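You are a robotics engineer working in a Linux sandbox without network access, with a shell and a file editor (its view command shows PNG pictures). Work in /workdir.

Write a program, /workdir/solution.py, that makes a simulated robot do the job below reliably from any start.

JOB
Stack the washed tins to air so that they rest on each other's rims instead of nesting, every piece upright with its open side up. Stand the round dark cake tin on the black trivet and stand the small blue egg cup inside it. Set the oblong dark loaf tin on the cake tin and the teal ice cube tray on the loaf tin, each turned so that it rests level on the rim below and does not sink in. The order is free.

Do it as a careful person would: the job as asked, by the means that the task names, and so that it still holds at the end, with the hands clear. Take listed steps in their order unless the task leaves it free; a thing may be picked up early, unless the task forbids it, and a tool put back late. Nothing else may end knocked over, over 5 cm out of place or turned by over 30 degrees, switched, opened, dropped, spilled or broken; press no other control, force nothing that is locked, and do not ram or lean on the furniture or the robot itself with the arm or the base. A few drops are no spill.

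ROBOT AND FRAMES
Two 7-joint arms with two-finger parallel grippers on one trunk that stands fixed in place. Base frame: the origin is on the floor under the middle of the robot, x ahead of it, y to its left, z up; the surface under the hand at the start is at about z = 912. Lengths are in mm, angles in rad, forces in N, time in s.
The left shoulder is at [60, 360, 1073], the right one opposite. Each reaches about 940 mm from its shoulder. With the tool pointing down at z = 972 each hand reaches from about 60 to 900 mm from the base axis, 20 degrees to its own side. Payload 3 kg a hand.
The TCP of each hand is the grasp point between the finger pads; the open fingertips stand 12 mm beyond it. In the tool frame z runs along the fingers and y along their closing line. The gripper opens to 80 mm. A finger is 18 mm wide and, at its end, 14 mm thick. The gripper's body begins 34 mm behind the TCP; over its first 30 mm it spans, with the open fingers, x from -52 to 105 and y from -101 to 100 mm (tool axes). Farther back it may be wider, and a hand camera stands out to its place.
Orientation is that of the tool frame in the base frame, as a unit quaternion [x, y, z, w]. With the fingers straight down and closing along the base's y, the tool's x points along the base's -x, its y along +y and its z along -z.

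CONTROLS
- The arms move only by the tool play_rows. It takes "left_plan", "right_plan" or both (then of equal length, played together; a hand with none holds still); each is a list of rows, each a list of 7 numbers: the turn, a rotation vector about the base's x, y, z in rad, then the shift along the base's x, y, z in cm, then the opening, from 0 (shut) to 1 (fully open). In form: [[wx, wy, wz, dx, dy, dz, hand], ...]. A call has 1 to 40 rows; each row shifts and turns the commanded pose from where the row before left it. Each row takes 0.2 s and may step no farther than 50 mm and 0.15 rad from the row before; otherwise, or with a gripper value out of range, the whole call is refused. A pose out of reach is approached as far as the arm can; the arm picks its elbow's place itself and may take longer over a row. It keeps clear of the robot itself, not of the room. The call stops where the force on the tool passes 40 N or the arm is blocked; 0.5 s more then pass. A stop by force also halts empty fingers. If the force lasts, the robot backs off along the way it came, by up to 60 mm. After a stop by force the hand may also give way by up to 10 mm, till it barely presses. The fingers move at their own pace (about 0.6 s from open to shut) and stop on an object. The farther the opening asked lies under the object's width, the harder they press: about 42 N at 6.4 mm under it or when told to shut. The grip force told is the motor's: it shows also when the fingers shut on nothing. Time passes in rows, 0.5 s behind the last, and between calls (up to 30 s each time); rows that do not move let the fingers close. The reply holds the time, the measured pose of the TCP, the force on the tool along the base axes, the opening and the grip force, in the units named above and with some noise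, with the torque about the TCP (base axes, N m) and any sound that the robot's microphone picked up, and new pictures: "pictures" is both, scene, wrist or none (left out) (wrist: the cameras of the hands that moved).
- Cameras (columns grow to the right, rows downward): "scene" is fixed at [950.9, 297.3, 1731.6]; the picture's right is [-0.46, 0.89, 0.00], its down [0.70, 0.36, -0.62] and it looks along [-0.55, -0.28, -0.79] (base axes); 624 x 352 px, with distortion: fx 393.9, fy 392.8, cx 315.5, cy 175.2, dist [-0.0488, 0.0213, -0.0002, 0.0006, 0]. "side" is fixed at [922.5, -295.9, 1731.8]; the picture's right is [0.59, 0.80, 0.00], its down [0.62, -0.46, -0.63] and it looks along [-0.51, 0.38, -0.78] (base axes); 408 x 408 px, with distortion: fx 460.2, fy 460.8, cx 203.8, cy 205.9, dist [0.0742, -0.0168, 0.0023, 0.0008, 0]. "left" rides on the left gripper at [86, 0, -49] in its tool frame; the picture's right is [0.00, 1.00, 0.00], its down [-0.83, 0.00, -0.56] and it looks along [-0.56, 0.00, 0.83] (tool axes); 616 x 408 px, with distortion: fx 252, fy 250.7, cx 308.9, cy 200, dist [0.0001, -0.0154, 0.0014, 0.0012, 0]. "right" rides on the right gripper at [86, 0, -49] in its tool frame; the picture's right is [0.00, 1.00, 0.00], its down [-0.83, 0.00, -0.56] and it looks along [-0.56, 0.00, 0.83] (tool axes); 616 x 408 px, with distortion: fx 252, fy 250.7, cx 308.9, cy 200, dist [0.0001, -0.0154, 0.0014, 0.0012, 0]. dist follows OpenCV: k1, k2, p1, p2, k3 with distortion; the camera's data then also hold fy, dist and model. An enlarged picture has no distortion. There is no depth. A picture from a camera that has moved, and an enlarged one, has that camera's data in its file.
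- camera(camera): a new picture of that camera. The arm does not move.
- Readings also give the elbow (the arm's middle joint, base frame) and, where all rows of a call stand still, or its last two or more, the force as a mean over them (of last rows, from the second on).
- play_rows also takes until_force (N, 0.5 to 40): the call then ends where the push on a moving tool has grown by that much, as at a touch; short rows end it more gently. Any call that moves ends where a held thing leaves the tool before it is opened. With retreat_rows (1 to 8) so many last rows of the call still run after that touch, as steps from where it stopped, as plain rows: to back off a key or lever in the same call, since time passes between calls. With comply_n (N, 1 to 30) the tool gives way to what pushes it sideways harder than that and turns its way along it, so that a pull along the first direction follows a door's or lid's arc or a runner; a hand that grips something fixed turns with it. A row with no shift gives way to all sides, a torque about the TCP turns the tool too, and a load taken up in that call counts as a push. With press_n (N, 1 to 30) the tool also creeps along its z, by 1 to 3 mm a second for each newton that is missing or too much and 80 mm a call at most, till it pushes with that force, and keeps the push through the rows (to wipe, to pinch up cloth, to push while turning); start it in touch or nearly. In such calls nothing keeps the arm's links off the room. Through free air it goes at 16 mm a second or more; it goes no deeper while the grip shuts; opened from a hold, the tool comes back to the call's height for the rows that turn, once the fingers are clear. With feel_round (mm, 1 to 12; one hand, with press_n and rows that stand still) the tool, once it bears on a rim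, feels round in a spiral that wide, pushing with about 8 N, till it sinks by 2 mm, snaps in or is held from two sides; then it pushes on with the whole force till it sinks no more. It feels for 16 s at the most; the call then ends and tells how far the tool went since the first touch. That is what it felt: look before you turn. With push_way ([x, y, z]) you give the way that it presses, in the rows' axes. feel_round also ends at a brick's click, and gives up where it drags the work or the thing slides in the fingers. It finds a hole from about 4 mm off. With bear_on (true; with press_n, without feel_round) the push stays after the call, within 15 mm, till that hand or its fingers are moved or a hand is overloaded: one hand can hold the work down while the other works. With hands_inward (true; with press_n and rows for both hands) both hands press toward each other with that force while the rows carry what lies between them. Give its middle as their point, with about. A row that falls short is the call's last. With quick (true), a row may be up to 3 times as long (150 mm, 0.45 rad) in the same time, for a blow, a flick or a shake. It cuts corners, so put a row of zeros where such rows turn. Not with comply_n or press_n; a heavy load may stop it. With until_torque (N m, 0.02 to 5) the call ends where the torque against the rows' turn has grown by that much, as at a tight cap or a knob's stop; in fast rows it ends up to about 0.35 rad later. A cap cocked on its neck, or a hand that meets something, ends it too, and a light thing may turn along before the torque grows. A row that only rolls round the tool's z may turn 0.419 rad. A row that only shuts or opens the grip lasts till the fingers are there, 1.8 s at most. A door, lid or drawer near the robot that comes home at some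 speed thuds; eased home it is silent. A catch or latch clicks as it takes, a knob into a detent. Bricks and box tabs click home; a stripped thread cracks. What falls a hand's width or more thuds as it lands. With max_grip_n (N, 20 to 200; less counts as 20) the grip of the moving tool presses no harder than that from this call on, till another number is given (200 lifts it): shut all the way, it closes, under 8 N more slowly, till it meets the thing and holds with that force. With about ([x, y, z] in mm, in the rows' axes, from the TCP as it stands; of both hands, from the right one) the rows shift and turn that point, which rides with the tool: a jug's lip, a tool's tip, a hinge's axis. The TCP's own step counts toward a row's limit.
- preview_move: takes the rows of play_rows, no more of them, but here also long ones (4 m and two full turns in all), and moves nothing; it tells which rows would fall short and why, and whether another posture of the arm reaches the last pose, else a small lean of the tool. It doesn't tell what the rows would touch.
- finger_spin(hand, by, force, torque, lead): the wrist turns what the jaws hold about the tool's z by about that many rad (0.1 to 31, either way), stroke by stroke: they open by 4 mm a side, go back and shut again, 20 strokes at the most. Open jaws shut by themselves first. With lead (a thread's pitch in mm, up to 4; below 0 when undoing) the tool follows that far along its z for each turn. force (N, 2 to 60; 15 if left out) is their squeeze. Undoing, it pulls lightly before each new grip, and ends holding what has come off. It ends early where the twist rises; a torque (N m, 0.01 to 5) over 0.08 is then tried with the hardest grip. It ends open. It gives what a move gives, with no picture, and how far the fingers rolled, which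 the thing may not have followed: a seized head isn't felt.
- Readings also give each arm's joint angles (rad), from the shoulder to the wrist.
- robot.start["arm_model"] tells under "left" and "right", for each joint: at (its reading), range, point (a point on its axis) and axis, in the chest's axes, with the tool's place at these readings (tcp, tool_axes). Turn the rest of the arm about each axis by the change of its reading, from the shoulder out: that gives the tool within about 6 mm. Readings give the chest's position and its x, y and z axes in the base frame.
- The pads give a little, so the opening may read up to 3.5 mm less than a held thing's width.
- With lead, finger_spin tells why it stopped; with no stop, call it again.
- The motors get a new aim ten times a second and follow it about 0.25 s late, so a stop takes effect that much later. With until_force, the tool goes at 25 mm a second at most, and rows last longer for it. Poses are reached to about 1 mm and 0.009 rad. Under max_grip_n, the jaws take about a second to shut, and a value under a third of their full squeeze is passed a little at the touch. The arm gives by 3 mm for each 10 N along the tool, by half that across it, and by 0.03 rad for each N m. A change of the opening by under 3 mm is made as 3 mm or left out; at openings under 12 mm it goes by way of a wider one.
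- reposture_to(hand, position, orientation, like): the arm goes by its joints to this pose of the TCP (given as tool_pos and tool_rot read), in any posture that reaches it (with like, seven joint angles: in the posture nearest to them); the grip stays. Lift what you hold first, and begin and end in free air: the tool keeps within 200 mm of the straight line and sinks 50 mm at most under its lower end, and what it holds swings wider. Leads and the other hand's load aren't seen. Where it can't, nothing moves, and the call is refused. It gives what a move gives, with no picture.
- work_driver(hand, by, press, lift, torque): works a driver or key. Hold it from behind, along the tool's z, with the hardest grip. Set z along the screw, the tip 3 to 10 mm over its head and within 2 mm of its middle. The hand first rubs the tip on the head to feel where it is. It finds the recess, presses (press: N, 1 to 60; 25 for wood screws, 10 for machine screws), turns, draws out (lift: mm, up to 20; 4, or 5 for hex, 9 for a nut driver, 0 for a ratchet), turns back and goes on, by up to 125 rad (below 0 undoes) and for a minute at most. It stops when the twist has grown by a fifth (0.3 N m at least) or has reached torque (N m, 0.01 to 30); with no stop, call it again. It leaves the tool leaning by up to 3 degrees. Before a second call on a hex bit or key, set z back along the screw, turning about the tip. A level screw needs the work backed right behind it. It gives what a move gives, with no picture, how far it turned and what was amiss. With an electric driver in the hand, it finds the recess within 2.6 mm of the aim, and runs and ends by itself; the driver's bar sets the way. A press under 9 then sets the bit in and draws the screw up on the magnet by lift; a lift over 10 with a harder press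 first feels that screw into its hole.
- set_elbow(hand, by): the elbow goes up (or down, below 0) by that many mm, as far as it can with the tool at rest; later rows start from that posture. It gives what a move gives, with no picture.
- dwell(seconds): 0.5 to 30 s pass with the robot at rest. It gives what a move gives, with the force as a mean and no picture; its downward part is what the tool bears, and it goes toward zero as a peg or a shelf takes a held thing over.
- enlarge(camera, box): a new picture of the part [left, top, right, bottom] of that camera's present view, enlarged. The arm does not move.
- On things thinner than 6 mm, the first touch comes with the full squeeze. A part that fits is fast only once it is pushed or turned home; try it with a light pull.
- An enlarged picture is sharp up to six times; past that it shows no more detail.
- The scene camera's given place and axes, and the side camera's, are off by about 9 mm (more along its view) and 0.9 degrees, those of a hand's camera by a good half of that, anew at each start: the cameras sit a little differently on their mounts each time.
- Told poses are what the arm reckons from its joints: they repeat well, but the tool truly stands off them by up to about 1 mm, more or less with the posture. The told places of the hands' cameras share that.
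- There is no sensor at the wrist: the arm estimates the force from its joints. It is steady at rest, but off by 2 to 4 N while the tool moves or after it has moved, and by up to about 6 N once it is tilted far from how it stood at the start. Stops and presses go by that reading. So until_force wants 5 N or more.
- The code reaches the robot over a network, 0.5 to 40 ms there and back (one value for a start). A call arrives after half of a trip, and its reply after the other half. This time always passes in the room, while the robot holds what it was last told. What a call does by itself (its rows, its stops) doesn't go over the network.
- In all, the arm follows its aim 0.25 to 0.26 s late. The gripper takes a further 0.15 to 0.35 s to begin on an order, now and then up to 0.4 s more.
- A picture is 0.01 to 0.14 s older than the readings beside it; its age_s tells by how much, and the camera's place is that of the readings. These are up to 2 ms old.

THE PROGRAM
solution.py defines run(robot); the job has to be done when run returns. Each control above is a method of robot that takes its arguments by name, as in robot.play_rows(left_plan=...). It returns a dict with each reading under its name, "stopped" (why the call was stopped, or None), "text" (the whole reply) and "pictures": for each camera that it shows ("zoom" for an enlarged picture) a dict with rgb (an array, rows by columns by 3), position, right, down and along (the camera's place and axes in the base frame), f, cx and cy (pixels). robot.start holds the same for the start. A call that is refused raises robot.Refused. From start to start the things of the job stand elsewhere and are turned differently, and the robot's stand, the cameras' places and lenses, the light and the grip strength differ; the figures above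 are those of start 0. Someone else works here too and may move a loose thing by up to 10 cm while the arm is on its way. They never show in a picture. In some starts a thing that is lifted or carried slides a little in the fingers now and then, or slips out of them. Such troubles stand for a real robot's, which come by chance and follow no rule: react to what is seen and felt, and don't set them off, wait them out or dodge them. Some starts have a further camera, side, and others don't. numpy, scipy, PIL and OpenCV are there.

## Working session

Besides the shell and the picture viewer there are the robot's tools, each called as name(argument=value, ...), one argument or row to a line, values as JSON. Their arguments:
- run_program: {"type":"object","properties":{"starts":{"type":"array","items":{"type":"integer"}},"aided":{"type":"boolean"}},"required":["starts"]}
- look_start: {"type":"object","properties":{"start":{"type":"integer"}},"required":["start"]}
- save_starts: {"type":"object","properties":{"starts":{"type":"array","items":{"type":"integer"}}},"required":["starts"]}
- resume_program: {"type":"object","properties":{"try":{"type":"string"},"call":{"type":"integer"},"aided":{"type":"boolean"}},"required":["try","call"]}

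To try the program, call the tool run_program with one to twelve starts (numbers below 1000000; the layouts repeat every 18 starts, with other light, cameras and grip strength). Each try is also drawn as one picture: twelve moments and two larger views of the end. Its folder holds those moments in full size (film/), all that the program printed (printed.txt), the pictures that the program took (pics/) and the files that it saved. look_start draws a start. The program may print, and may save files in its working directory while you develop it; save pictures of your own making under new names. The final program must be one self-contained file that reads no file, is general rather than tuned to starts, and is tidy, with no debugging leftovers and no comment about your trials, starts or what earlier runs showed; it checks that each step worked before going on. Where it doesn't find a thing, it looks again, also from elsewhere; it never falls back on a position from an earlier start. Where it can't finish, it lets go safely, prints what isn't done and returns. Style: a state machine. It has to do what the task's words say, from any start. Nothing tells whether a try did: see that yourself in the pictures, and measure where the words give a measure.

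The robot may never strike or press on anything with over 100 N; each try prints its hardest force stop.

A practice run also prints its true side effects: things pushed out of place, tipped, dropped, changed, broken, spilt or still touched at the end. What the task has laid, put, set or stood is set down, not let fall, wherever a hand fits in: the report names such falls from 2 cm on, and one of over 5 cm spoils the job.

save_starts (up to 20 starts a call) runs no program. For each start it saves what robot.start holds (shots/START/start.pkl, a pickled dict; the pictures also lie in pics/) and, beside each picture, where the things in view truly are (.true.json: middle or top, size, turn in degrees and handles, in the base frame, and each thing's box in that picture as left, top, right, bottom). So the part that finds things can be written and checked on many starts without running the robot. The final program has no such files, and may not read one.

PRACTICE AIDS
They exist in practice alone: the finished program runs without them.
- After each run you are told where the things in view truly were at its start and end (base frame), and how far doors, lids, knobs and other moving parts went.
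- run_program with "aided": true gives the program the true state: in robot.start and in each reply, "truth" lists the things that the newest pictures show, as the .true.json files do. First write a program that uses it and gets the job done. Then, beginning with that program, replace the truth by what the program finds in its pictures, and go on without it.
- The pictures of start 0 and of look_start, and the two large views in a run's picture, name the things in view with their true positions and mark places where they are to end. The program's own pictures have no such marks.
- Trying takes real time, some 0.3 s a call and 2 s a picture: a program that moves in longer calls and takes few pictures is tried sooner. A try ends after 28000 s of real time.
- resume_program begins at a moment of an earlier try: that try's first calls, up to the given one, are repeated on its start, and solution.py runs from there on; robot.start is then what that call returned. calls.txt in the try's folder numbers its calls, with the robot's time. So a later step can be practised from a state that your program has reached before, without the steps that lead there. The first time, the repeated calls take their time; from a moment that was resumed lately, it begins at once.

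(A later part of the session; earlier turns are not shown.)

run_program(
  starts=[100,101,102,103,104,105,106,107,108,109,110,111],
)

```text
start 100: the program ran to its end; ended at 327 s after 185 calls; force stops 0; side effects: none; picture: runs/018_start100/film.png
truly, at the start (base frame, mm): cake tin middle [530.0, 100.0, 949.0], turned 0.0 degrees; trivet middle [740.0, 100.0, 921.0], turned -90.0 degrees; egg cup middle [559.0, -387.0, 943.0], turned -159.0 degrees; loaf tin middle [632.0, 316.0, 947.0], turned 170.0 degrees; ice cube tray middle [574.0, -173.0, 928.0], turned -84.0 degrees
truly, at the end (base frame, mm): cake tin middle [739.0, 98.0, 967.0], turned 2.0 degrees; trivet middle [740.0, 100.0, 921.0], turned -90.0 degrees; egg cup middle [700.0, 72.0, 965.0], turned -31.0 degrees; loaf tin middle [737.0, 98.0, 1040.0], turned -160.0 degrees; ice cube tray middle [737.0, 101.0, 1091.0], turned -68.0 degrees
truly, parts that move: top left unit drawer slides from 0 (shut) to 600 (open) mm: 0 at the start, 0 to 0 on the way, 0 at the end; dial turns from 0 (shut) to 355 (open) degrees: 0 at the start, 0 to 0 on the way, 0 at the end; dishwasher program dial turns from 0 (shut) to 240 (open) degrees: 0 at the start, 0 to 0 on the way, 0 at the end
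cake tin: in place
egg cup: in place
loaf tin: in place
ice cube tray: in place

start 101: the program ran to its end; ended at 209 s after 110 calls; force stops 0; side effects: none; picture: runs/018_start101/film.png
truly, at the start (base frame, mm): cake tin middle [480.0, 100.0, 949.0], turned 0.0 degrees; trivet middle [690.0, 100.0, 921.0], turned -90.0 degrees; egg cup middle [639.0, -386.0, 943.0], turned 122.0 degrees; loaf tin middle [550.0, 320.0, 947.0], turned 0.0 degrees; ice cube tray middle [530.0, -90.0, 928.0], turned 0.0 degrees; tea towel middle [568.0, 600.0, 915.0], its own corners [[443.0, 442.0, 913.0], [448.0, 443.0, 915.0], [447.0, 450.0, 916.0], [447.0, 455.0, 918.0]], 26% lying open
truly, at the end (base frame, mm): cake tin middle [689.0, 100.0, 967.0], turned 1.0 degrees; trivet middle [690.0, 100.0, 921.0], turned -90.0 degrees; egg cup middle [651.0, 75.0, 965.0], turned 153.0 degrees; loaf tin middle [688.0, 99.0, 1040.0], turned -15.0 degrees; ice cube tray middle [690.0, 101.0, 1091.0], turned 75.0 degrees
truly, parts that move: dial turns from 0 (shut) to 355 (open) degrees: 0 at the start, 0 to 0 on the way, 0 at the end
cake tin: in place
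egg cup: in place
loaf tin: in place
ice cube tray: in place

start 102: the program ran to its end; ended at 214 s after 110 calls; force stops 0; side effects: none; picture: runs/018_start102/film.png
truly, at the start (base frame, mm): cake tin middle [480.0, 50.0, 949.0], turned 0.0 degrees; trivet middle [690.0, 50.0, 921.0], turned -90.0 degrees; egg cup middle [522.0, -274.0, 943.0], turned 92.0 degrees; loaf tin middle [567.0, 254.0, 947.0], turned -171.0 degrees; ice cube tray middle [530.0, -140.0, 928.0], turned 0.0 degrees; tea towel middle [568.0, 550.0, 915.0], its own corners [[443.0, 392.0, 913.0], [448.0, 393.0, 915.0], [447.0, 400.0, 916.0], [448.0, 404.0, 918.0]], 26% lying open; saucepan lid middle [903.0, -116.0, 1027.0], turned -130.0 degrees; saucepan middle [850.0, -180.0, 961.0], turned -130.0 degrees
truly, at the end (base frame, mm): cake tin middle [690.0, 49.0, 967.0], turned 19.0 degrees; trivet middle [690.0, 50.0, 921.0], turned -90.0 degrees; egg cup middle [680.0, 38.0, 965.0], turned 121.0 degrees; loaf tin middle [688.0, 47.0, 1040.0], turned 174.0 degrees; ice cube tray middle [689.0, 47.0, 1091.0], turned 84.0 degrees
truly, parts that move: dial turns from 0 (shut) to 355 (open) degrees: 0 at the start, 0 to 0 on the way, 0 at the end
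cake tin: in place
egg cup: in place
loaf tin: in place
ice cube tray: in place

start 103: the program ran to its end; ended at 212 s after 110 calls; force stops 0; side effects: none; picture: runs/018_start103/film.png
truly, at the start (base frame, mm): cake tin middle [473.0, 77.0, 949.0], turned -5.0 degrees; trivet middle [690.0, 50.0, 921.0], turned -90.0 degrees; egg cup middle [503.0, -429.0, 943.0], turned 34.0 degrees; loaf tin middle [569.0, 306.0, 947.0], turned 3.0 degrees; ice cube tray middle [530.0, -140.0, 928.0], turned 0.0 degrees; saucepan lid middle [903.0, -116.0, 1027.0], turned -130.0 degrees; tea towel middle [568.0, 550.0, 915.0], its own corners [[443.0, 392.0, 913.0], [448.0, 393.0, 915.0], [447.0, 400.0, 916.0], [448.0, 404.0, 918.0]], 26% lying open; saucepan middle [850.0, -180.0, 961.0], turned -130.0 degrees; colander middle [890.0, 380.0, 974.0], turned -80.0 degrees
truly, at the end (base frame, mm): cake tin middle [686.0, 47.0, 967.0], turned -2.0 degrees; trivet middle [690.0, 50.0, 921.0], turned -90.0 degrees; egg cup middle [675.0, 39.0, 965.0], turned 63.0 degrees; loaf tin middle [686.0, 46.0, 1040.0], turned -12.0 degrees; ice cube tray middle [686.0, 47.0, 1091.0], turned 78.0 degrees
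truly, parts that move: top left unit drawer slides from 0 (shut) to 600 (open) mm: 0 at the start, 0 to 0 on the way, 0 at the end; dial turns from 0 (shut) to 355 (open) degrees: 0 at the start, 0 to 0 on the way, 0 at the end; second left unit drawer slides from 0 (shut) to 600 (open) mm: 0 at the start, 0 to 0 on the way, 0 at the end
cake tin: in place
egg cup: in place
loaf tin: in place
ice cube tray: in place

start 104: the program ran to its end; ended at 240 s after 124 calls; force stops 0; side effects: none; picture: runs/018_start104/film.png
truly, at the start (base frame, mm): cake tin middle [480.0, 50.0, 949.0], turned 0.0 degrees; trivet middle [690.0, 50.0, 921.0], turned -90.0 degrees; egg cup middle [499.0, -416.0, 943.0], turned -129.0 degrees; loaf tin middle [593.0, 286.0, 947.0], turned -8.0 degrees; ice cube tray middle [529.0, -222.0, 928.0], turned -48.0 degrees; dishwasher program dial middle [385.0, -95.0, 795.0], turned to 0.0 degrees (shut 0.0, open 240.0); colander middle [890.0, 380.0, 974.0], turned -80.0 degrees
truly, at the end (base frame, mm): cake tin middle [688.0, 49.0, 967.0], turned 15.0 degrees; trivet middle [690.0, 50.0, 921.0], turned -90.0 degrees; egg cup middle [675.0, 39.0, 965.0], turned -98.0 degrees; loaf tin middle [687.0, 46.0, 1040.0], turned -7.0 degrees; ice cube tray middle [688.0, 45.0, 1091.0], turned -97.0 degrees
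truly, parts that move: dishwasher program dial turns from 0 (shut) to 240 (open) degrees: 0 at the start, 0 to 0 on the way, 0 at the end; top left unit drawer slides from 0 (shut) to 600 (open) mm: 0 at the start, 0 to 0 on the way, 0 at the end; dial turns from 0 (shut) to 355 (open) degrees: 0 at the start, 0 to 0 on the way, 0 at the end; second left unit drawer slides from 0 (shut) to 600 (open) mm: 0 at the start, 0 to 0 on the way, 0 at the end
The ice cube tray slipped out of the fingers.
cake tin: in place
egg cup: in place
loaf tin: in place
ice cube tray: in place

start 105: the program ran to its end; ended at 212 s after 110 calls; force stops 0; side effects: none; picture: runs/018_start105/film.png
truly, at the start (base frame, mm): cake tin middle [530.0, 50.0, 949.0], turned 0.0 degrees; trivet middle [740.0, 50.0, 921.0], turned -90.0 degrees; egg cup middle [517.0, -338.0, 943.0], turned 169.0 degrees; loaf tin middle [600.0, 270.0, 947.0], turned 0.0 degrees; ice cube tray middle [580.0, -140.0, 928.0], turned 0.0 degrees; tea towel middle [618.0, 550.0, 915.0], its own corners [[493.0, 392.0, 913.0], [498.0, 393.0, 915.0], [497.0, 400.0, 916.0], [498.0, 404.0, 918.0]], 26% lying open
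truly, at the end (base frame, mm): cake tin middle [738.0, 47.0, 967.0], turned -5.0 degrees; trivet middle [740.0, 50.0, 921.0], turned -90.0 degrees; egg cup middle [700.0, 20.0, 965.0], turned -162.0 degrees; loaf tin middle [737.0, 44.0, 1040.0], turned -150.0 degrees; ice cube tray middle [736.0, 45.0, 1091.0], turned -59.0 degrees
truly, parts that move: top left unit drawer slides from 0 (shut) to 600 (open) mm: 0 at the start, 0 to 0 on the way, 0 at the end; dial turns from 0 (shut) to 355 (open) degrees: 0 at the start, 0 to 0 on the way, 0 at the end
cake tin: in place
egg cup: in place
loaf tin: in place
ice cube tray: in place

start 106: the program ran to its end; ended at 222 s after 110 calls; force stops 0; side effects: none; picture: runs/018_start106/film.png
truly, at the start (base frame, mm): cake tin middle [530.0, 100.0, 949.0], turned 0.0 degrees; trivet middle [740.0, 100.0, 921.0], turned -90.0 degrees; egg cup middle [521.0, -314.0, 943.0], turned 161.0 degrees; loaf tin middle [622.0, 305.0, 947.0], turned 7.0 degrees; ice cube tray middle [551.0, -159.0, 928.0], turned -159.0 degrees; saucepan lid middle [953.0, -66.0, 1027.0], turned -130.0 degrees; saucepan middle [900.0, -130.0, 961.0], turned -130.0 degrees; flask cup middle [1050.0, -270.0, 1144.0], turned -90.0 degrees
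truly, at the end (base frame, mm): cake tin middle [738.0, 96.0, 967.0], turned 3.0 degrees; trivet middle [740.0, 100.0, 921.0], turned -90.0 degrees; egg cup middle [701.0, 70.0, 965.0], turned -139.0 degrees; loaf tin middle [737.0, 93.0, 1040.0], turned 22.0 degrees; ice cube tray middle [736.0, 95.0, 1091.0], turned -67.0 degrees
truly, parts that move: top left unit drawer slides from 0 (shut) to 600 (open) mm: 0 at the start, 0 to 0 on the way, 0 at the end; dial turns from 0 (shut) to 355 (open) degrees: 0 at the start, 0 to 0 on the way, 0 at the end
cake tin: in place
egg cup: in place
loaf tin: in place
ice cube tray: in place

start 107: the program ran to its end; ended at 211 s after 110 calls; force stops 0; side effects: none; picture: runs/018_start107/film.png
truly, at the start (base frame, mm): cake tin middle [480.0, 50.0, 949.0], turned 0.0 degrees; trivet middle [690.0, 50.0, 921.0], turned -90.0 degrees; egg cup middle [582.0, -241.0, 943.0], turned -76.0 degrees; loaf tin middle [533.0, 253.0, 947.0], turned -2.0 degrees; ice cube tray middle [425.0, -259.0, 928.0], turned -86.0 degrees; tea towel middle [568.0, 550.0, 915.0], its own corners [[443.0, 392.0, 913.0], [448.0, 393.0, 915.0], [447.0, 400.0, 916.0], [447.0, 405.0, 918.0]], 26% lying open; colander middle [890.0, 380.0, 974.0], turned -80.0 degrees
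truly, at the end (base frame, mm): cake tin middle [687.0, 47.0, 967.0], turned 15.0 degrees; trivet middle [690.0, 50.0, 921.0], turned -90.0 degrees; egg cup middle [675.0, 41.0, 965.0], turned -46.0 degrees; loaf tin middle [686.0, 47.0, 1040.0], turned -17.0 degrees; ice cube tray middle [686.0, 44.0, 1091.0], turned -108.0 degrees
truly, parts that move: dial turns from 0 (shut) to 355 (open) degrees: 0 at the start, 0 to 0 on the way, 0 at the end
cake tin: in place
egg cup: in place
loaf tin: in place
ice cube tray: in place

start 108: the program ran to its end; ended at 210 s after 110 calls; force stops 0; side effects: none; picture: runs/018_start108/film.png
truly, at the start (base frame, mm): cake tin middle [455.0, 100.0, 949.0], turned -91.0 degrees; trivet middle [690.0, 100.0, 921.0], turned -90.0 degrees; egg cup middle [514.0, -315.0, 943.0], turned -93.0 degrees; loaf tin middle [550.0, 320.0, 947.0], turned 0.0 degrees; ice cube tray middle [513.0, -97.0, 928.0], turned -178.0 degrees; tea towel middle [568.0, 600.0, 915.0], its own corners [[443.0, 442.0, 913.0], [448.0, 443.0, 915.0], [447.0, 450.0, 916.0], [448.0, 454.0, 918.0]], 26% lying open
truly, at the end (base frame, mm): cake tin middle [687.0, 97.0, 967.0], turned -91.0 degrees; trivet middle [690.0, 100.0, 921.0], turned -90.0 degrees; egg cup middle [649.0, 71.0, 965.0], turned -63.0 degrees; loaf tin middle [687.0, 96.0, 1040.0], turned -15.0 degrees; ice cube tray middle [687.0, 96.0, 1091.0], turned -105.0 degrees
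truly, parts that move: top left unit drawer slides from 0 (shut) to 600 (open) mm: 0 at the start, 0 to 0 on the way, 0 at the end; dial turns from 0 (shut) to 355 (open) degrees: 0 at the start, 0 to 0 on the way, 0 at the end
cake tin: in place
egg cup: in place
loaf tin: in place
ice cube tray: in place

start 109: the program ran to its end; ended at 235 s after 120 calls; force stops 0; side effects: none; picture: runs/018_start109/film.png
truly, at the start (base frame, mm): cake tin middle [530.0, 100.0, 949.0], turned 0.0 degrees; trivet middle [740.0, 100.0, 921.0], turned -90.0 degrees; egg cup middle [640.0, -204.0, 943.0], turned -161.0 degrees; loaf tin middle [590.0, 304.0, 947.0], turned -7.0 degrees; ice cube tray middle [580.0, -90.0, 928.0], turned 0.0 degrees; tea towel middle [618.0, 600.0, 915.0], its own corners [[493.0, 442.0, 913.0], [498.0, 443.0, 915.0], [497.0, 450.0, 916.0], [498.0, 454.0, 918.0]], 26% lying open; saucepan lid middle [953.0, -66.0, 1027.0], turned -130.0 degrees
truly, at the end (base frame, mm): cake tin middle [738.0, 99.0, 967.0], turned 17.0 degrees; trivet middle [740.0, 100.0, 921.0], turned -90.0 degrees; egg cup middle [701.0, 70.0, 965.0], turned -100.0 degrees; loaf tin middle [737.0, 97.0, 1040.0], turned 24.0 degrees; ice cube tray middle [736.0, 98.0, 1091.0], turned -65.0 degrees
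truly, parts that move: top left unit drawer slides from 0 (shut) to 600 (open) mm: 0 at the start, 0 to 0 on the way, 0 at the end; dial turns from 0 (shut) to 355 (open) degrees: 0 at the start, 0 to 0 on the way, 0 at the end
cake tin: in place
egg cup: in place
loaf tin: in place
ice cube tray: in place

start 110: the program ran to its end; ended at 216 s after 110 calls; force stops 0; side effects: none; picture: runs/018_start110/film.png
truly, at the start (base frame, mm): cake tin middle [530.0, 0.0, 949.0], turned 0.0 degrees; trivet middle [740.0, 0.0, 921.0], turned -90.0 degrees; egg cup middle [573.0, -454.0, 943.0], turned -82.0 degrees; loaf tin middle [536.0, 233.0, 947.0], turned 14.0 degrees; ice cube tray middle [580.0, -190.0, 928.0], turned 0.0 degrees; colander middle [940.0, 330.0, 974.0], turned -80.0 degrees; tea towel middle [618.0, 500.0, 915.0], its own corners [[493.0, 342.0, 913.0], [498.0, 343.0, 915.0], [497.0, 350.0, 916.0], [498.0, 354.0, 918.0]], 26% lying open; measuring jug middle [990.0, 30.0, 984.0], turned -60.0 degrees
truly, at the end (base frame, mm): cake tin middle [738.0, -3.0, 967.0], turned 10.0 degrees; trivet middle [740.0, 0.0, 921.0], turned -90.0 degrees; egg cup middle [713.0, -20.0, 965.0], turned -53.0 degrees; loaf tin middle [737.0, -3.0, 1040.0], turned 119.0 degrees; ice cube tray middle [736.0, -2.0, 1091.0], turned 28.0 degrees
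truly, parts that move: dishwasher program dial turns from 0 (shut) to 240 (open) degrees: 0 at the start, 0 to 0 on the way, 0 at the end; top left unit drawer slides from 0 (shut) to 600 (open) mm: 0 at the start, 0 to 0 on the way, 0 at the end; dial turns from 0 (shut) to 355 (open) degrees: 0 at the start, 0 to 0 on the way, 0 at the end; second left unit drawer slides from 0 (shut) to 600 (open) mm: 0 at the start, 0 to 0 on the way, 0 at the end
cake tin: in place
egg cup: in place
loaf tin: in place
ice cube tray: in place

start 111: the program ran to its end; ended at 218 s after 110 calls; force stops 0; side effects: none; picture: runs/018_start111/film.png
truly, at the start (base frame, mm): cake tin middle [430.0, 50.0, 949.0], turned 0.0 degrees; trivet middle [640.0, 50.0, 921.0], turned -90.0 degrees; egg cup middle [360.0, -330.0, 943.0], turned -21.0 degrees; loaf tin middle [450.0, 264.0, 947.0], turned 176.0 degrees; ice cube tray middle [480.0, -140.0, 928.0], turned 0.0 degrees; saucepan lid middle [853.0, -116.0, 1027.0], turned -130.0 degrees; saucepan middle [800.0, -180.0, 961.0], turned -130.0 degrees; flask cup middle [950.0, -319.0, 1144.0], turned -90.0 degrees; vacuum flask middle [950.0, -319.0, 1038.0], turned -90.0 degrees; tea towel middle [518.0, 550.0, 915.0], its own corners [[393.0, 392.0, 913.0], [398.0, 393.0, 915.0], [397.0, 400.0, 916.0], [397.0, 405.0, 918.0]], 26% lying open; colander middle [840.0, 380.0, 974.0], turned -80.0 degrees; dial middle [960.0, -50.0, 960.0], turned to 0.0 degrees (shut 0.0, open 355.0); sink plug middle [920.0, -400.0, 927.0], turned -90.0 degrees; measuring jug middle [890.0, 80.0, 984.0], turned -60.0 degrees
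truly, at the end (base frame, mm): cake tin middle [639.0, 46.0, 967.0], turned 12.0 degrees; trivet middle [640.0, 50.0, 921.0], turned -90.0 degrees; egg cup middle [627.0, 38.0, 965.0], turned 40.0 degrees; loaf tin middle [639.0, 45.0, 1040.0], turned 161.0 degrees; ice cube tray middle [639.0, 45.0, 1091.0], turned 71.0 degrees
truly, parts that move: dial turns from 0 (shut) to 355 (open) degrees: 0 at the start, 0 to 0 on the way, 0 at the end
cake tin: in place
egg cup: in place
loaf tin: in place
ice cube tray: in place
```

```bash
cd /workdir; ls runs/018_start100 runs/018_start100/pics | head -20; sed -n 1,6p runs/018_start100/calls.txt | cut -c1-200; wc -l runs/018_start100/calls.txt; grep -n -i "stop\|force" runs/018_start100/calls.txt | cut -c1-150 | head -40
```

```text
runs/018_start100:
calls.txt
film
film.png
pics
printed.txt
solution.py

runs/018_start100/pics:
000_left.json
000_left.png
000_right.json
000_right.png
000_scene.json
000_scene.png
000_side.json
000_side.png
002_left.json
002_left.png
003_right.json
1 1.4 s play_rows
2 1.4 s camera
3 1.6 s camera
4 4.6 s play_rows
5 4.6 s camera
6 4.7 s camera
185 runs/018_start100/calls.txt
```

View /workdir/runs/018_start100/film.png

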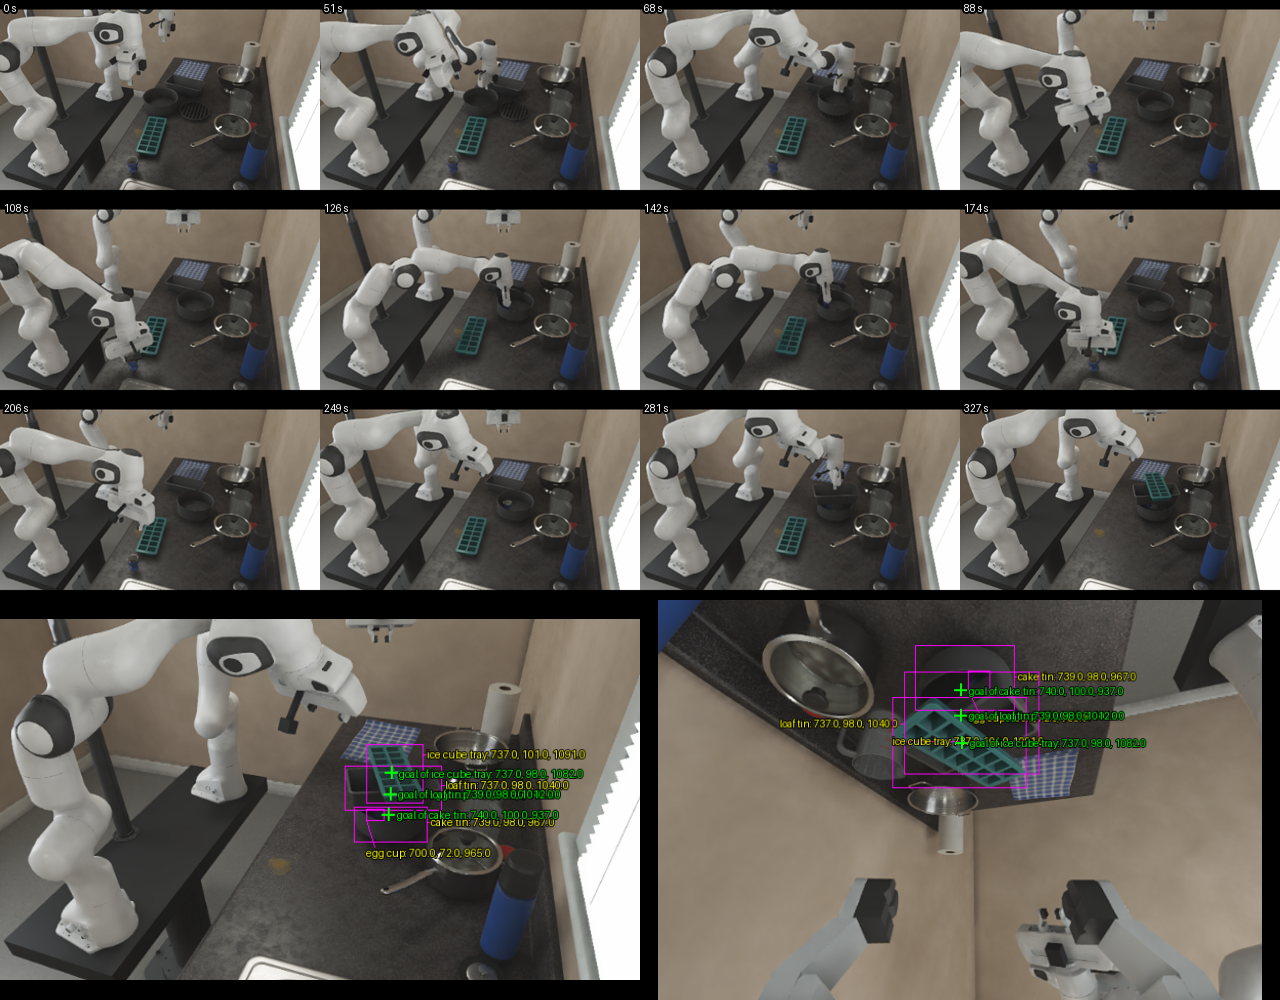

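```bash
cd /workdir && md5sum solution.py solution_clean_v1.py && ls runs | tail -15 && ls runs/018_start100 && cat runs/018_start100/printed.txt && sed -n 1,200p runs/018_start100/calls.txt | cut -c1-170
```

```text
bd84ab1aa2c86b4c3fbadda8fcfaa550  solution.py
bd84ab1aa2c86b4c3fbadda8fcfaa550  solution_clean_v1.py
017_start67
017_start68
017_start69
018_start100
018_start101
018_start102
018_start103
018_start104
018_start105
018_start106
018_start107
018_start108
018_start109
018_start110
018_start111
calls.txt
film
film.png
pics
printed.txt
solution.py
cake tin: in place
egg cup: in place
loaf tin: in place
ice cube tray: in place
1 1.4 s play_rows
2 1.4 s camera
3 1.6 s camera
4 4.6 s play_rows
5 4.6 s camera
6 4.7 s camera
7 9.1 s play_rows
8 9.1 s camera
9 9.2 s camera
10 12.4 s play_rows
11 12.4 s camera
12 12.5 s camera
13 44.0 s play_rows
14 50.7 s play_rows
15 53.2 s play_rows
16 53.2 s camera
17 53.4 s camera
18 59.8 s play_rows
19 59.8 s camera
20 61.4 s play_rows
21 62.6 s play_rows
22 62.6 s camera
23 64.7 s play_rows
24 67.6 s play_rows
25 67.7 s camera
26 67.8 s camera
27 70.0 s play_rows
28 72.5 s play_rows
29 72.5 s camera
30 74.3 s play_rows
31 75.4 s play_rows
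32 77.1 s play_rows
33 80.0 s play_rows
34 80.0 s camera
35 80.1 s camera
36 87.7 s play_rows
37 94.6 s play_rows
38 97.1 s play_rows
39 97.1 s camera
40 97.2 s camera
41 101.4 s play_rows
42 101.4 s camera
43 101.5 s camera
44 103.8 s play_rows
45 105.0 s play_rows
46 105.0 s camera
47 105.1 s camera
48 107.8 s play_rows
49 113.9 s play_rows
50 113.9 s camera
51 114.0 s camera
52 115.5 s play_rows
53 119.9 s play_rows
54 121.1 s play_rows
55 121.1 s camera
56 121.2 s camera
57 122.5 s play_rows
58 122.5 s camera
59 122.6 s camera
60 124.2 s play_rows
61 126.2 s play_rows
62 126.2 s camera
63 126.3 s camera
64 127.5 s play_rows
65 127.5 s camera
66 127.6 s camera
67 129.2 s play_rows
68 131.2 s play_rows
69 131.2 s camera
70 131.3 s camera
71 132.6 s play_rows
72 132.6 s camera
73 132.7 s camera
74 134.2 s play_rows
75 136.4 s play_rows
76 136.4 s camera
77 136.5 s camera
78 137.9 s play_rows
79 137.9 s camera
80 138.0 s camera
81 141.9 s play_rows
82 149.1 s play_rows
83 151.3 s play_rows
84 152.6 s play_rows
85 153.7 s play_rows
86 155.4 s play_rows
87 155.4 s camera
88 160.0 s play_rows
89 160.0 s camera
90 167.3 s play_rows
91 174.2 s play_rows
92 177.9 s play_rows
93 177.9 s camera
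94 178.0 s camera
95 181.7 s play_rows
96 181.7 s camera
97 181.8 s camera
98 183.8 s play_rows
99 185.0 s play_rows
100 185.0 s camera
101 185.1 s camera
102 188.9 s play_rows
103 190.1 s play_rows
104 192.4 s play_rows
105 193.7 s play_rows
106 194.8 s play_rows
107 196.6 s play_rows
108 196.6 s camera
109 200.5 s play_rows
110 200.5 s camera
111 206.4 s play_rows
112 213.3 s play_rows
113 216.8 s play_rows
114 216.8 s camera
115 216.9 s camera
116 220.7 s play_rows
117 220.7 s camera
118 220.8 s camera
119 222.9 s play_rows
120 224.1 s play_rows
121 224.1 s camera
122 224.2 s camera
123 226.8 s play_rows
124 233.3 s play_rows
125 233.3 s camera
126 233.4 s camera
127 234.7 s play_rows
128 239.8 s play_rows
129 239.8 s camera
130 239.9 s camera
131 241.4 s play_rows
132 242.5 s play_rows
133 244.2 s play_rows
134 249.3 s play_rows
135 249.3 s camera
136 249.4 s camera
137 253.5 s play_rows
138 260.4 s play_rows
139 261.9 s play_rows
140 261.9 s camera
141 262.0 s camera
142 265.7 s play_rows
143 265.7 s camera
144 267.6 s play_rows
145 268.8 s play_rows
146 268.8 s camera
147 270.9 s play_rows
148 275.1 s play_rows
149 275.2 s camera
150 275.2 s camera
151 276.6 s play_rows
152 278.8 s play_rows
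153 278.8 s camera
154 280.6 s play_rows
155 281.7 s play_rows
156 282.8 s play_rows
157 286.6 s play_rows
158 286.7 s camera
159 286.8 s camera
160 290.2 s play_rows
161 293.8 s play_rows
162 301.7 s play_rows
163 301.7 s camera
164 301.8 s camera
165 305.0 s play_rows
166 305.0 s camera
167 305.1 s camera
168 307.0 s play_rows
169 308.2 s play_rows
170 308.2 s camera
171 308.3 s camera
172 313.9 s play_rows
173 316.2 s play_rows
174 316.2 s camera
175 316.3 s camera
176 317.9 s play_rows
177 320.5 s play_rows
178 320.5 s camera
179 320.6 s camera
180 322.4 s play_rows
181 323.5 s play_rows
182 324.2 s play_rows
183 326.5 s play_rows
184 326.5 s camera
185 326.6 s camera
```

```bash
cd /workdir && for d in runs/018_start1*; do echo "== $d"; cat $d/printed.txt | cut -c1-220; done
```

```text
== runs/018_start100
cake tin: in place
egg cup: in place
loaf tin: in place
ice cube tray: in place
== runs/018_start101
cake tin: in place
egg cup: in place
loaf tin: in place
ice cube tray: in place
== runs/018_start102
cake tin: in place
egg cup: in place
loaf tin: in place
ice cube tray: in place
== runs/018_start103
cake tin: in place
egg cup: in place
loaf tin: in place
ice cube tray: in place
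== runs/018_start104
The ice cube tray slipped out of the fingers.
cake tin: in place
egg cup: in place
loaf tin: in place
ice cube tray: in place
== runs/018_start105
cake tin: in place
egg cup: in place
loaf tin: in place
ice cube tray: in place
== runs/018_start106
cake tin: in place
egg cup: in place
loaf tin: in place
ice cube tray: in place
== runs/018_start107
cake tin: in place
egg cup: in place
loaf tin: in place
ice cube tray: in place
== runs/018_start108
cake tin: in place
egg cup: in place
loaf tin: in place
ice cube tray: in place
== runs/018_start109
cake tin: in place
egg cup: in place
loaf tin: in place
ice cube tray: in place
== runs/018_start110
cake tin: in place
egg cup: in place
loaf tin: in place
ice cube tray: in place
== runs/018_start111
cake tin: in place
egg cup: in place
loaf tin: in place
ice cube tray: in place
```

```bash
cd /workdir && cat src/e_job.py
```

```text
# ---------------------------------------------------------------- the job

State = Enum("State", "SURVEY CHOOSE APPROACH GRASP LIFT CARRY ALIGN SET_DOWN RELEASE INSPECT SEARCH PUT_BACK "
                      "PARK GIVE_UP END")

ORDER = (CAKE, CUP, LOAF, TRAY)
TRAVEL_HEIGHT = 1170.0
MAX_TRIES = 10
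WARY_TRIES = 4  # after so many, a lifted thing that the cameras cannot make out is carried by feel
MAX_SEATINGS = 4
LEAST_DEPTH = 12.0  # a thing that has slid till the fingertips are nearer to its rim is taken anew
# Places from which the left hand looks over the table (x, y, z, yaw, pitch); the right hand mirrors them.
SURVEYS = (((470, 220, 1240, 0.0, -0.3), (540, 330, 1200, -1.2, 0.0), (600, 200, 1190, 0.9, -0.25),
            (540, 260, 1290, -0.15, 0.35)),
           ((420, 400, 1280, -0.3, -0.1), (640, 450, 1220, -1.6, -0.1), (660, 190, 1230, 0.0, -0.2)),
           ((450, 190, 1330, 0.5, -0.2), (560, 520, 1260, -0.7, -0.2), (420, 250, 1210, 1.2, 0.1)))


class Job:
    """The state machine. Each state is the method of its name and returns the next state."""

    def __init__(self, robot):
        self.robot = robot
        self.arms = Arms(robot)
        self.room = Room()
        self.surveys = list(SURVEYS)
        self.handled = set()
        self.placed = set()
        self.tries = Counter()
        self.shunned = []
        self.name = None      # the thing in work
        self.plan = None
        self.origin = None    # where it was taken from
        self.spot = None      # where on the table it is to be set down, if it does not go onto the stack
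        self.taken = None     # its pose in the tool frame as the fingers shut
        self.hold = None      # that pose as last measured, while it is held
        self.seatings = 0

    def run(self):
        state = State.SURVEY
        while state is not State.END:
            try:
                state = getattr(self, state.name.lower())()
            except self.robot.Refused as refusal:
                print("A move was refused:", refusal)
                state = State.END if state is State.GIVE_UP else State.GIVE_UP
        for name in ORDER:
            print(f"{name}: {'in place' if name in self.placed else 'NOT in place'}")

    # ------------------------------------------------------------ helpers

    @property
    def hand(self):
        return self.plan.hand

    @property
    def pinch(self):
        return self.plan.grasp.pinch

    @property
    def goal(self):
        """The planned goal, moved along with the thing that it rests on."""
        return self.room.poses[BELOW[self.name]] @ self.plan.goal

    @staticmethod
    def over(hand, tool):
        return drawn_in(hand, at_height(tool, max(tool[2, 3], TRAVEL_HEIGHT)))

    def rise(self, hand):
        """Takes an empty hand straight out of the things and up."""
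        if self.arms.tool(hand)[2, 3] < TRAVEL_HEIGHT - 5:
            self.arms.go(hand, backed_off(self.arms.tool(hand), HOVER), step=17)
            self.arms.go(hand, self.over(hand, self.arms.tool(hand)), step=25)

    def watch(self, hand, pose, make_room=False):
        """Aims an idle hand's camera at the thing in work at `pose`, from that hand's side.
        With make_room the hand moves only if that takes it farther from the other one."""
        point = apply(pose, UP * HEIGHT[self.name])
        place = np.array([np.clip(point[0] - 130, 430, 600), SIDE[hand] * max(SIDE[hand] * point[1] + 360, 150)])
        posts = [vantage(point, place - point[:2], rise) for rise in (330, 300, 270)]
        post = min(posts, key=lambda tool: strain(hand, tool))
        if not make_room or SIDE[hand] * (post[1, 3] - self.arms.tool(hand)[1, 3]) > 0:
            if not same_pose(post, self.arms.tool(hand), 25, 0.1):
                self.arms.follow({hand: self.arms.route(hand, post)})

    def watchers(self):
        """The cameras that can judge the thing with the fingers round it: a tin is too close to the hand's own."""
        return (OTHER[self.hand],) if self.name in (CAKE, LOAF) else HANDS

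    def sight(self, name, views):
        """Looks for a resting thing where it was and, unless it shows as well there, round about."""
        known, others = self.room.poses[name], self.room.without(name)
        if name == CUP and toppled(known):
            found = settle_fallen_cup(known, [view for view in views if view.hand != self.hand], others)
        else:
            here = settle(name, known, views, others)
            found = locate(name, views, others, known[2, 3], around(known, 130))
            if not sure(found) or found.support < here.support + 0.06:
                found = here
        return found._replace(pose=turned_like(name, found.pose, known))

    def find(self, name, views, area):
        """Looks for a thing in an area of the table. One that has been handled may also be on the stack,
        lean on something or have toppled."""
        others = self.room.without(name)
        if name not in self.handled:
            return locate(name, views, others, TABLE, area)
        seat = frame(self.room.seat(name))
        levels = (TABLE, area), (seat[2, 3], around(seat, 80))
        level = max((locate(name, views, others, *where) for where in levels), key=evidence)
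        if name == CUP:
            fallen = max((locate_fallen_cup(views, others, *where) for where in levels), key=evidence)
            return fallen if sure(fallen) and fallen.share > 1.5 and toppled(fallen.pose) else level
        slants = (TABLE + 10, area), (TABLE + 35, area), (seat[2, 3] - 12, around(seat, 80))
        leaning = max((locate_leaning(name, views, others, *where) for where in slants), key=evidence)
        return leaning if leaning.share > 1.2 and leaning.support > max(level.support + 0.06, 0.65) else level

    def refresh(self, name, views):
        """Updates a resting thing's pose. Returns False if it is plainly gone."""
        found = self.sight(name, views)
        if sure(found):
            self.room.poses[name] = found.pose
        return found.share < 0.3 or found.support > 0.4

    def notice_moves(self, views):
        """Follows the other things that are not part of the stack yet, in case that one has been moved."""
        for name in THINGS:
            if name != self.name and (CAKE if name == TRIVET else name) not in self.placed:
                found = self.sight(name, views)
                if sure(found) and found.share > 0.4 and apart(found.pose, self.room.poses[name]) > 15:
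                    self.room.poses[name] = found.pose

    def still_there(self, views):
        known, found = self.room.poses[self.name], self.sight(self.name, views)
        if sure(found):
            return same_pose(found.pose, known, *((10.0, 0.25) if toppled(known) else (7.0, 0.06)))
        return found.share < 0.3

    def holding(self):
        return self.pinch.least < self.arms.width(self.hand) < self.pinch.most

    def gauge(self, views):
        """Measures how the thing sits in the hand, since it may have turned or slid.
        Returns False if it plainly is nowhere near its first hold."""
        tool = self.arms.tool(self.hand)
        found = roam(self.name, tool @ self.taken, views, self.room.without(self.name), IN_HAND[self.name], tool)
        if sure(found):
            self.hold = inverse(tool) @ turned_like(self.name, found.pose, tool @ self.taken)
        self.room.poses[self.name] = tool @ self.hold
        return sure(found) or found.share < 0.3

    def bring(self, goal):
        """Carries the held thing to over the goal. Returns whether it got there."""
        path, _ = self.room.carry_path(self.hand, self.name, self.arms.tool(self.hand), self.hold, goal)
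        arrived = bool(path) and self.arms.lead(self.hand, path)
        self.room.poses[self.name] = self.arms.tool(self.hand) @ self.hold
        return arrived

    def seated(self, pose):
        """Whether the thing in work would rest level in its place at this pose."""
        seat = frame(self.room.seat(self.name))
        across = self.name != TRAY or abs(math.cos(yaw_of(pose) - yaw_of(self.room.poses[LOAF]))) < 0.5
        return (across and apart(pose, seat) < {CAKE: 12.0, CUP: 60.0, LOAF: 9.0, TRAY: 15.0}[self.name]
                and abs(pose[2, 3] - seat[2, 3]) < 6.0 and tilt_of(pose) < (0.14 if self.name == CUP else 0.06))

    def lower(self, pose):
        """Lowers the held thing to `pose`, and a little farther, till it touches. An early touch is felt twice."""
        there = pose @ inverse(self.hold)
        for force in (6, 8):
            self.arms.go(self.hand, shifted(there, -UP * 10), step=5, until_force=force)
            if self.arms.tool(self.hand)[2, 3] < there[2, 3] + 8 or not self.holding():
                break
        self.room.poses[self.name] = self.arms.tool(self.hand) @ self.hold

    def let_go(self):
        self.arms.grip(self.hand, self.pinch.release)
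        self.hold = None
        self.rise(self.hand)

    def shun(self):
        self.shunned.append((self.hand, self.origin @ self.plan.grasp.tool))

    # ------------------------------------------------------------ states

    def survey(self):
        """Looks over the table: at first for all things and to learn the cameras' mounts, later for a lost one."""
        if not self.surveys:
            return State.GIVE_UP
        views = []
        for x, y, z, yaw, pitch in self.surveys.pop(0):
            poses = {hand: frame((x, y * SIDE[hand], z), pointing_down(yaw * SIDE[hand], pitch)) for hand in HANDS}
            self.arms.follow({hand: self.arms.route(hand, pose) for hand, pose in poses.items()})
            views += self.arms.look(*HANDS)
        poses = self.room.poses
        if not self.arms.mounts:
            poses.update({name: pose for name in THINGS for pose in scan(name, views, TABLE, WITHIN_REACH, 3, 1)})
            calibrate(views, poses, self.arms.mounts)
        missing = []
        for name in [self.name] if self.name else THINGS:
            if name in poses and name != CUP and judge(name, poses[name], views, self.room.without(name)).support > 0.6:
                continue
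            found = self.find(name, views, WITHIN_REACH)
            if sure(found):
                poses[name] = found.pose
            else:
                missing.append(name)
        if missing:
            print("Not found yet:", ", ".join(missing))
            return State.SURVEY
        if not self.room.homes:
            calibrate(views, poses, self.arms.mounts)
            self.room.homes, self.room.relief = dict(poses), relief(views, poses)
        return State.CHOOSE

    def choose(self):
        """Takes the next thing in work and plans its move."""
        self.name = next((name for name in ORDER if name not in self.placed), None)
        if self.name is None:
            return State.END
        self.tries[self.name] += 1
        self.origin, self.seatings = self.room.poses[self.name], 0
        if self.name == CUP and toppled(self.origin):
            direct, plan = None, self.room.rescue(self.shunned)
        else:
            direct = plan = self.room.stacking(self.name, self.origin, self.shunned)
            if direct is None or direct.cost > 1.5 * RELAY_COST:
                plan = cheapest(direct, self.room.relay(self.name, self.shunned))
        if plan is None or self.tries[self.name] > MAX_TRIES:
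            print(f"Found no way to move the {self.name}.")
            return State.GIVE_UP
        self.spot = None if plan is direct else plan.goal
        self.plan = plan._replace(goal=inverse(self.room.poses[BELOW[self.name]]) @ plan.goal)
        return State.APPROACH

    def approach(self):
        """Brings the open fingers just over the thing and makes sure that it is still there."""
        hover = backed_off(self.origin @ self.plan.grasp.tool, HOVER)
        self.watch(OTHER[self.hand], self.origin, make_room=True)
        self.arms.opening[self.hand] = self.pinch.opening
        if not (self.arms.go(self.hand, self.over(self.hand, hover))
                and self.arms.go(self.hand, hover, step=10, until_force=10)):
            self.shun()
            return State.SEARCH
        self.watch(OTHER[self.hand], self.origin)
        views = self.arms.look(*HANDS)
        self.notice_moves(views)
        return State.GRASP if self.still_there(views) else State.SEARCH

    def grasp(self):
        self.handled.add(self.name)
        arrived = self.arms.go(self.hand, self.origin @ self.plan.grasp.tool, step=5, until_force=8)
        if not self.still_there(self.arms.look(*self.watchers())):
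            return State.SEARCH
        if arrived:
            self.arms.grip(self.hand, 0.0)
            if self.holding():
                self.hold = self.taken = inverse(self.arms.tool(self.hand)) @ self.origin
                return State.LIFT
            self.arms.grip(self.hand, self.pinch.opening)
        self.shun()
        return State.SEARCH

    def lift(self):
        arrived = self.arms.go(self.hand, shifted(self.arms.tool(self.hand), UP * CLEARANCE), step=15)
        if not self.holding():
            return State.SEARCH
        if not arrived:
            return State.PUT_BACK
        if self.spot is not None:
            return State.PARK
        if not self.gauge(self.arms.look(*self.watchers())) and self.tries[self.name] <= WARY_TRIES:
            return State.PUT_BACK
        depth = HEIGHT[self.name] - apply(inverse(self.hold), FINGERTIP)[2]
        return State.CARRY if depth > LEAST_DEPTH else State.PUT_BACK

    def carry(self):
        self.watch(OTHER[self.hand], self.goal, make_room=True)
        arrived = self.bring(self.goal)
        if not self.holding():
            return State.SEARCH
        return State.ALIGN if arrived else State.PUT_BACK

    def align(self):
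        """Measures the held thing and the one under it, and brings them in line."""
        self.seatings += 1
        self.watch(OTHER[self.hand], self.goal)
        views = self.arms.look(*HANDS)
        self.gauge([view for view in views if view.hand in self.watchers()])
        if not self.holding():
            return State.SEARCH
        if not self.refresh(BELOW[self.name], views):
            self.placed.discard(LOAF)  # if it was laid already, it has been upset and is laid again
            return State.PUT_BACK
        if self.seatings > MAX_SEATINGS:
            return State.PUT_BACK
        height = max(self.room.poses[self.name][2, 3], self.goal[2, 3] + 15)
        arrived = self.arms.go(self.hand, at_height(self.goal, height) @ inverse(self.hold), step=15)
        return State.SET_DOWN if arrived else State.PUT_BACK

    def set_down(self):
        self.lower(self.goal)
        if not self.holding():
            return State.SEARCH
        self.gauge(self.arms.look(*self.watchers()))
        if self.seated(self.room.poses[self.name]):
            return State.RELEASE
        self.arms.go(self.hand, shifted(self.arms.tool(self.hand), UP * 25), step=15)
        return State.ALIGN

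    def release(self):
        self.let_go()
        self.watch(self.hand, self.goal)
        return State.INSPECT

    def inspect(self):
        """With the hands clear, checks that the thing rests as it should."""
        views = self.arms.look(*HANDS)
        known = self.room.poses[self.name]
        found = roam(self.name, known, views, self.room.without(self.name), LOOSE)
        if not sure(found):
            return State.SEARCH
        self.room.poses[self.name] = turned_like(self.name, found.pose, known)
        if self.seated(found.pose):
            self.placed.add(self.name)
            self.room.poses[self.name] = upright((*found.pose[:2, 3], self.goal[2, 3]), yaw_of(known))
            self.refresh(self.name, views)
        return State.CHOOSE

    def search(self):
        """Finds the thing again after it was moved, missed or lost."""
        last = self.room.poses[self.name]
        if self.hold is not None:
            print(f"The {self.name} slipped out of the fingers.")
            self.hold = None
        self.rise(self.hand)
        self.arms.opening[self.hand] = 80.0
        self.watch(OTHER[self.hand], at_height(last, TABLE), make_room=True)
        point = at_height(last, TABLE + 40)[:3, 3]
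        home = (shoulder(self.hand) - point)[:2]
        views = self.arms.look(OTHER[self.hand])
        for angle in (0.0, 0.9, -0.9):
            way = turn(z=angle)[:2, :2] @ home / np.linalg.norm(home)
            post = min((vantage(point, way * distance, 330) for distance in (60, 140, 220, 300)),
                       key=lambda tool: strain(self.hand, tool))
            if strain(self.hand, post) == math.inf:
                continue
            self.arms.go(self.hand, post)
            views += self.arms.look(self.hand)
            found = self.find(self.name, views, around(last, 200))
            if sure(found, 0.6):
                self.room.poses[self.name] = found.pose
                return State.CHOOSE
        return State.SURVEY

    def put_back(self):
        """Returns the held thing to where it was taken from."""
        self.shun()
        self.spot = self.origin
        return State.PARK

    def park(self):
        """Sets the held thing down on its spot of the table."""
        self.arms.withdraw(OTHER[self.hand])
        arrived = self.bring(self.spot)
        if not self.holding():
            return State.SEARCH
        if not arrived and self.spot is not self.origin:
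            return State.PUT_BACK
        self.lower(self.spot if arrived else at_height(self.room.poses[self.name], TABLE))
        self.let_go()
        return State.SEARCH

    def give_up(self):
        """Sets down what is still held and takes the hands clear."""
        if self.hold is not None:
            self.lower(at_height(self.arms.tool(self.hand) @ self.hold, TABLE))
            self.let_go()
        for hand in HANDS:
            self.rise(hand)
        return State.END


def run(robot):
    Job(robot).run()
```

```bash
cd /workdir && ls runs/018_start100/pics | tr '\n' ' '; cat build.sh
```

```text
000_left.json 000_left.png 000_right.json 000_right.png 000_scene.json 000_scene.png 000_side.json 000_side.png 002_left.json 002_left.png 003_right.json 003_right.png 005_left.json 005_left.png 006_right.json 006_right.png 009_left.json 009_left.png 010_right.json 010_right.png 012_left.json 012_left.png 013_right.json 013_right.png 019_left.json 019_left.png 020_right.json 020_right.png 023_right.json 023_right.png 026_right.json 026_right.png 030_left.json 030_left.png 031_right.json 031_right.png 034_right.json 034_right.png 041_left.json 041_left.png 042_right.json 042_right.png 048_left.json 048_left.png 049_right.json 049_right.png 052_left.json 052_left.png 053_right.json 053_right.png 056_left.json 056_left.png 057_right.json 057_right.png 062_left.json 062_left.png 063_right.json 063_right.png 068_left.json 068_left.png 069_right.json 069_right.png 071_left.json 071_left.png 072_right.json 072_right.png 075_left.json 075_left.png 076_right.json 076_right.png 079_left.json 079_left.png 080_right.json 080_right.png 083_left.json 083_left.png 084_right.json 084_right.png 086_left.json 086_left.png 087_right.json 087_right.png 091_left.json 091_left.png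 092_right.json 092_right.png 094_left.json 094_left.png 095_right.json 095_right.png 104_left.json 104_left.png 107_right.json 107_right.png 112_left.json 112_left.png 113_right.json 113_right.png 115_left.json 115_left.png 116_right.json 116_right.png 120_left.json 120_left.png 121_right.json 121_right.png 129_left.json 129_left.png 131_right.json 131_right.png 136_left.json 136_left.png 137_right.json 137_right.png 140_left.json 140_left.png 141_right.json 141_right.png 144_left.json 144_left.png 145_right.json 145_right.png 149_left.json 149_left.png 150_right.json 150_right.png 153_left.json 153_left.png 154_right.json 154_right.png 160_left.json 160_left.png 161_right.json 161_right.png 165_left.json 165_left.png 166_right.json 166_right.png 169_right.json 169_right.png 172_right.json 172_right.png 175_left.json 175_left.png 176_right.json 176_right.png 179_right.json 179_right.png 185_left.json 185_left.png 186_right.json 186_right.png 191_left.json 191_left.png 192_right.json 192_right.png 194_left.json 194_left.png 195_right.json 195_right.png 198_left.json 198_left.png 199_right.json 199_right.png 202_left.json 202_left.png 203_right.json 203_right.png 207_left.json 207_left.png 208_right.json 208_right.png 213_left.json 213_left.png 214_right.json 214_right.png #!/bin/bash
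# ./build.sh [dev [extra.py]]
cd /workdir; cat src/a_geom.py src/b_vision.py src/c_plan.py src/d_arms.py src/e_job.py $([ "$1" = dev ] && echo src/hooks.py) $2 > solution.py && python3 -c "import solution" && wc -l solution.py
```

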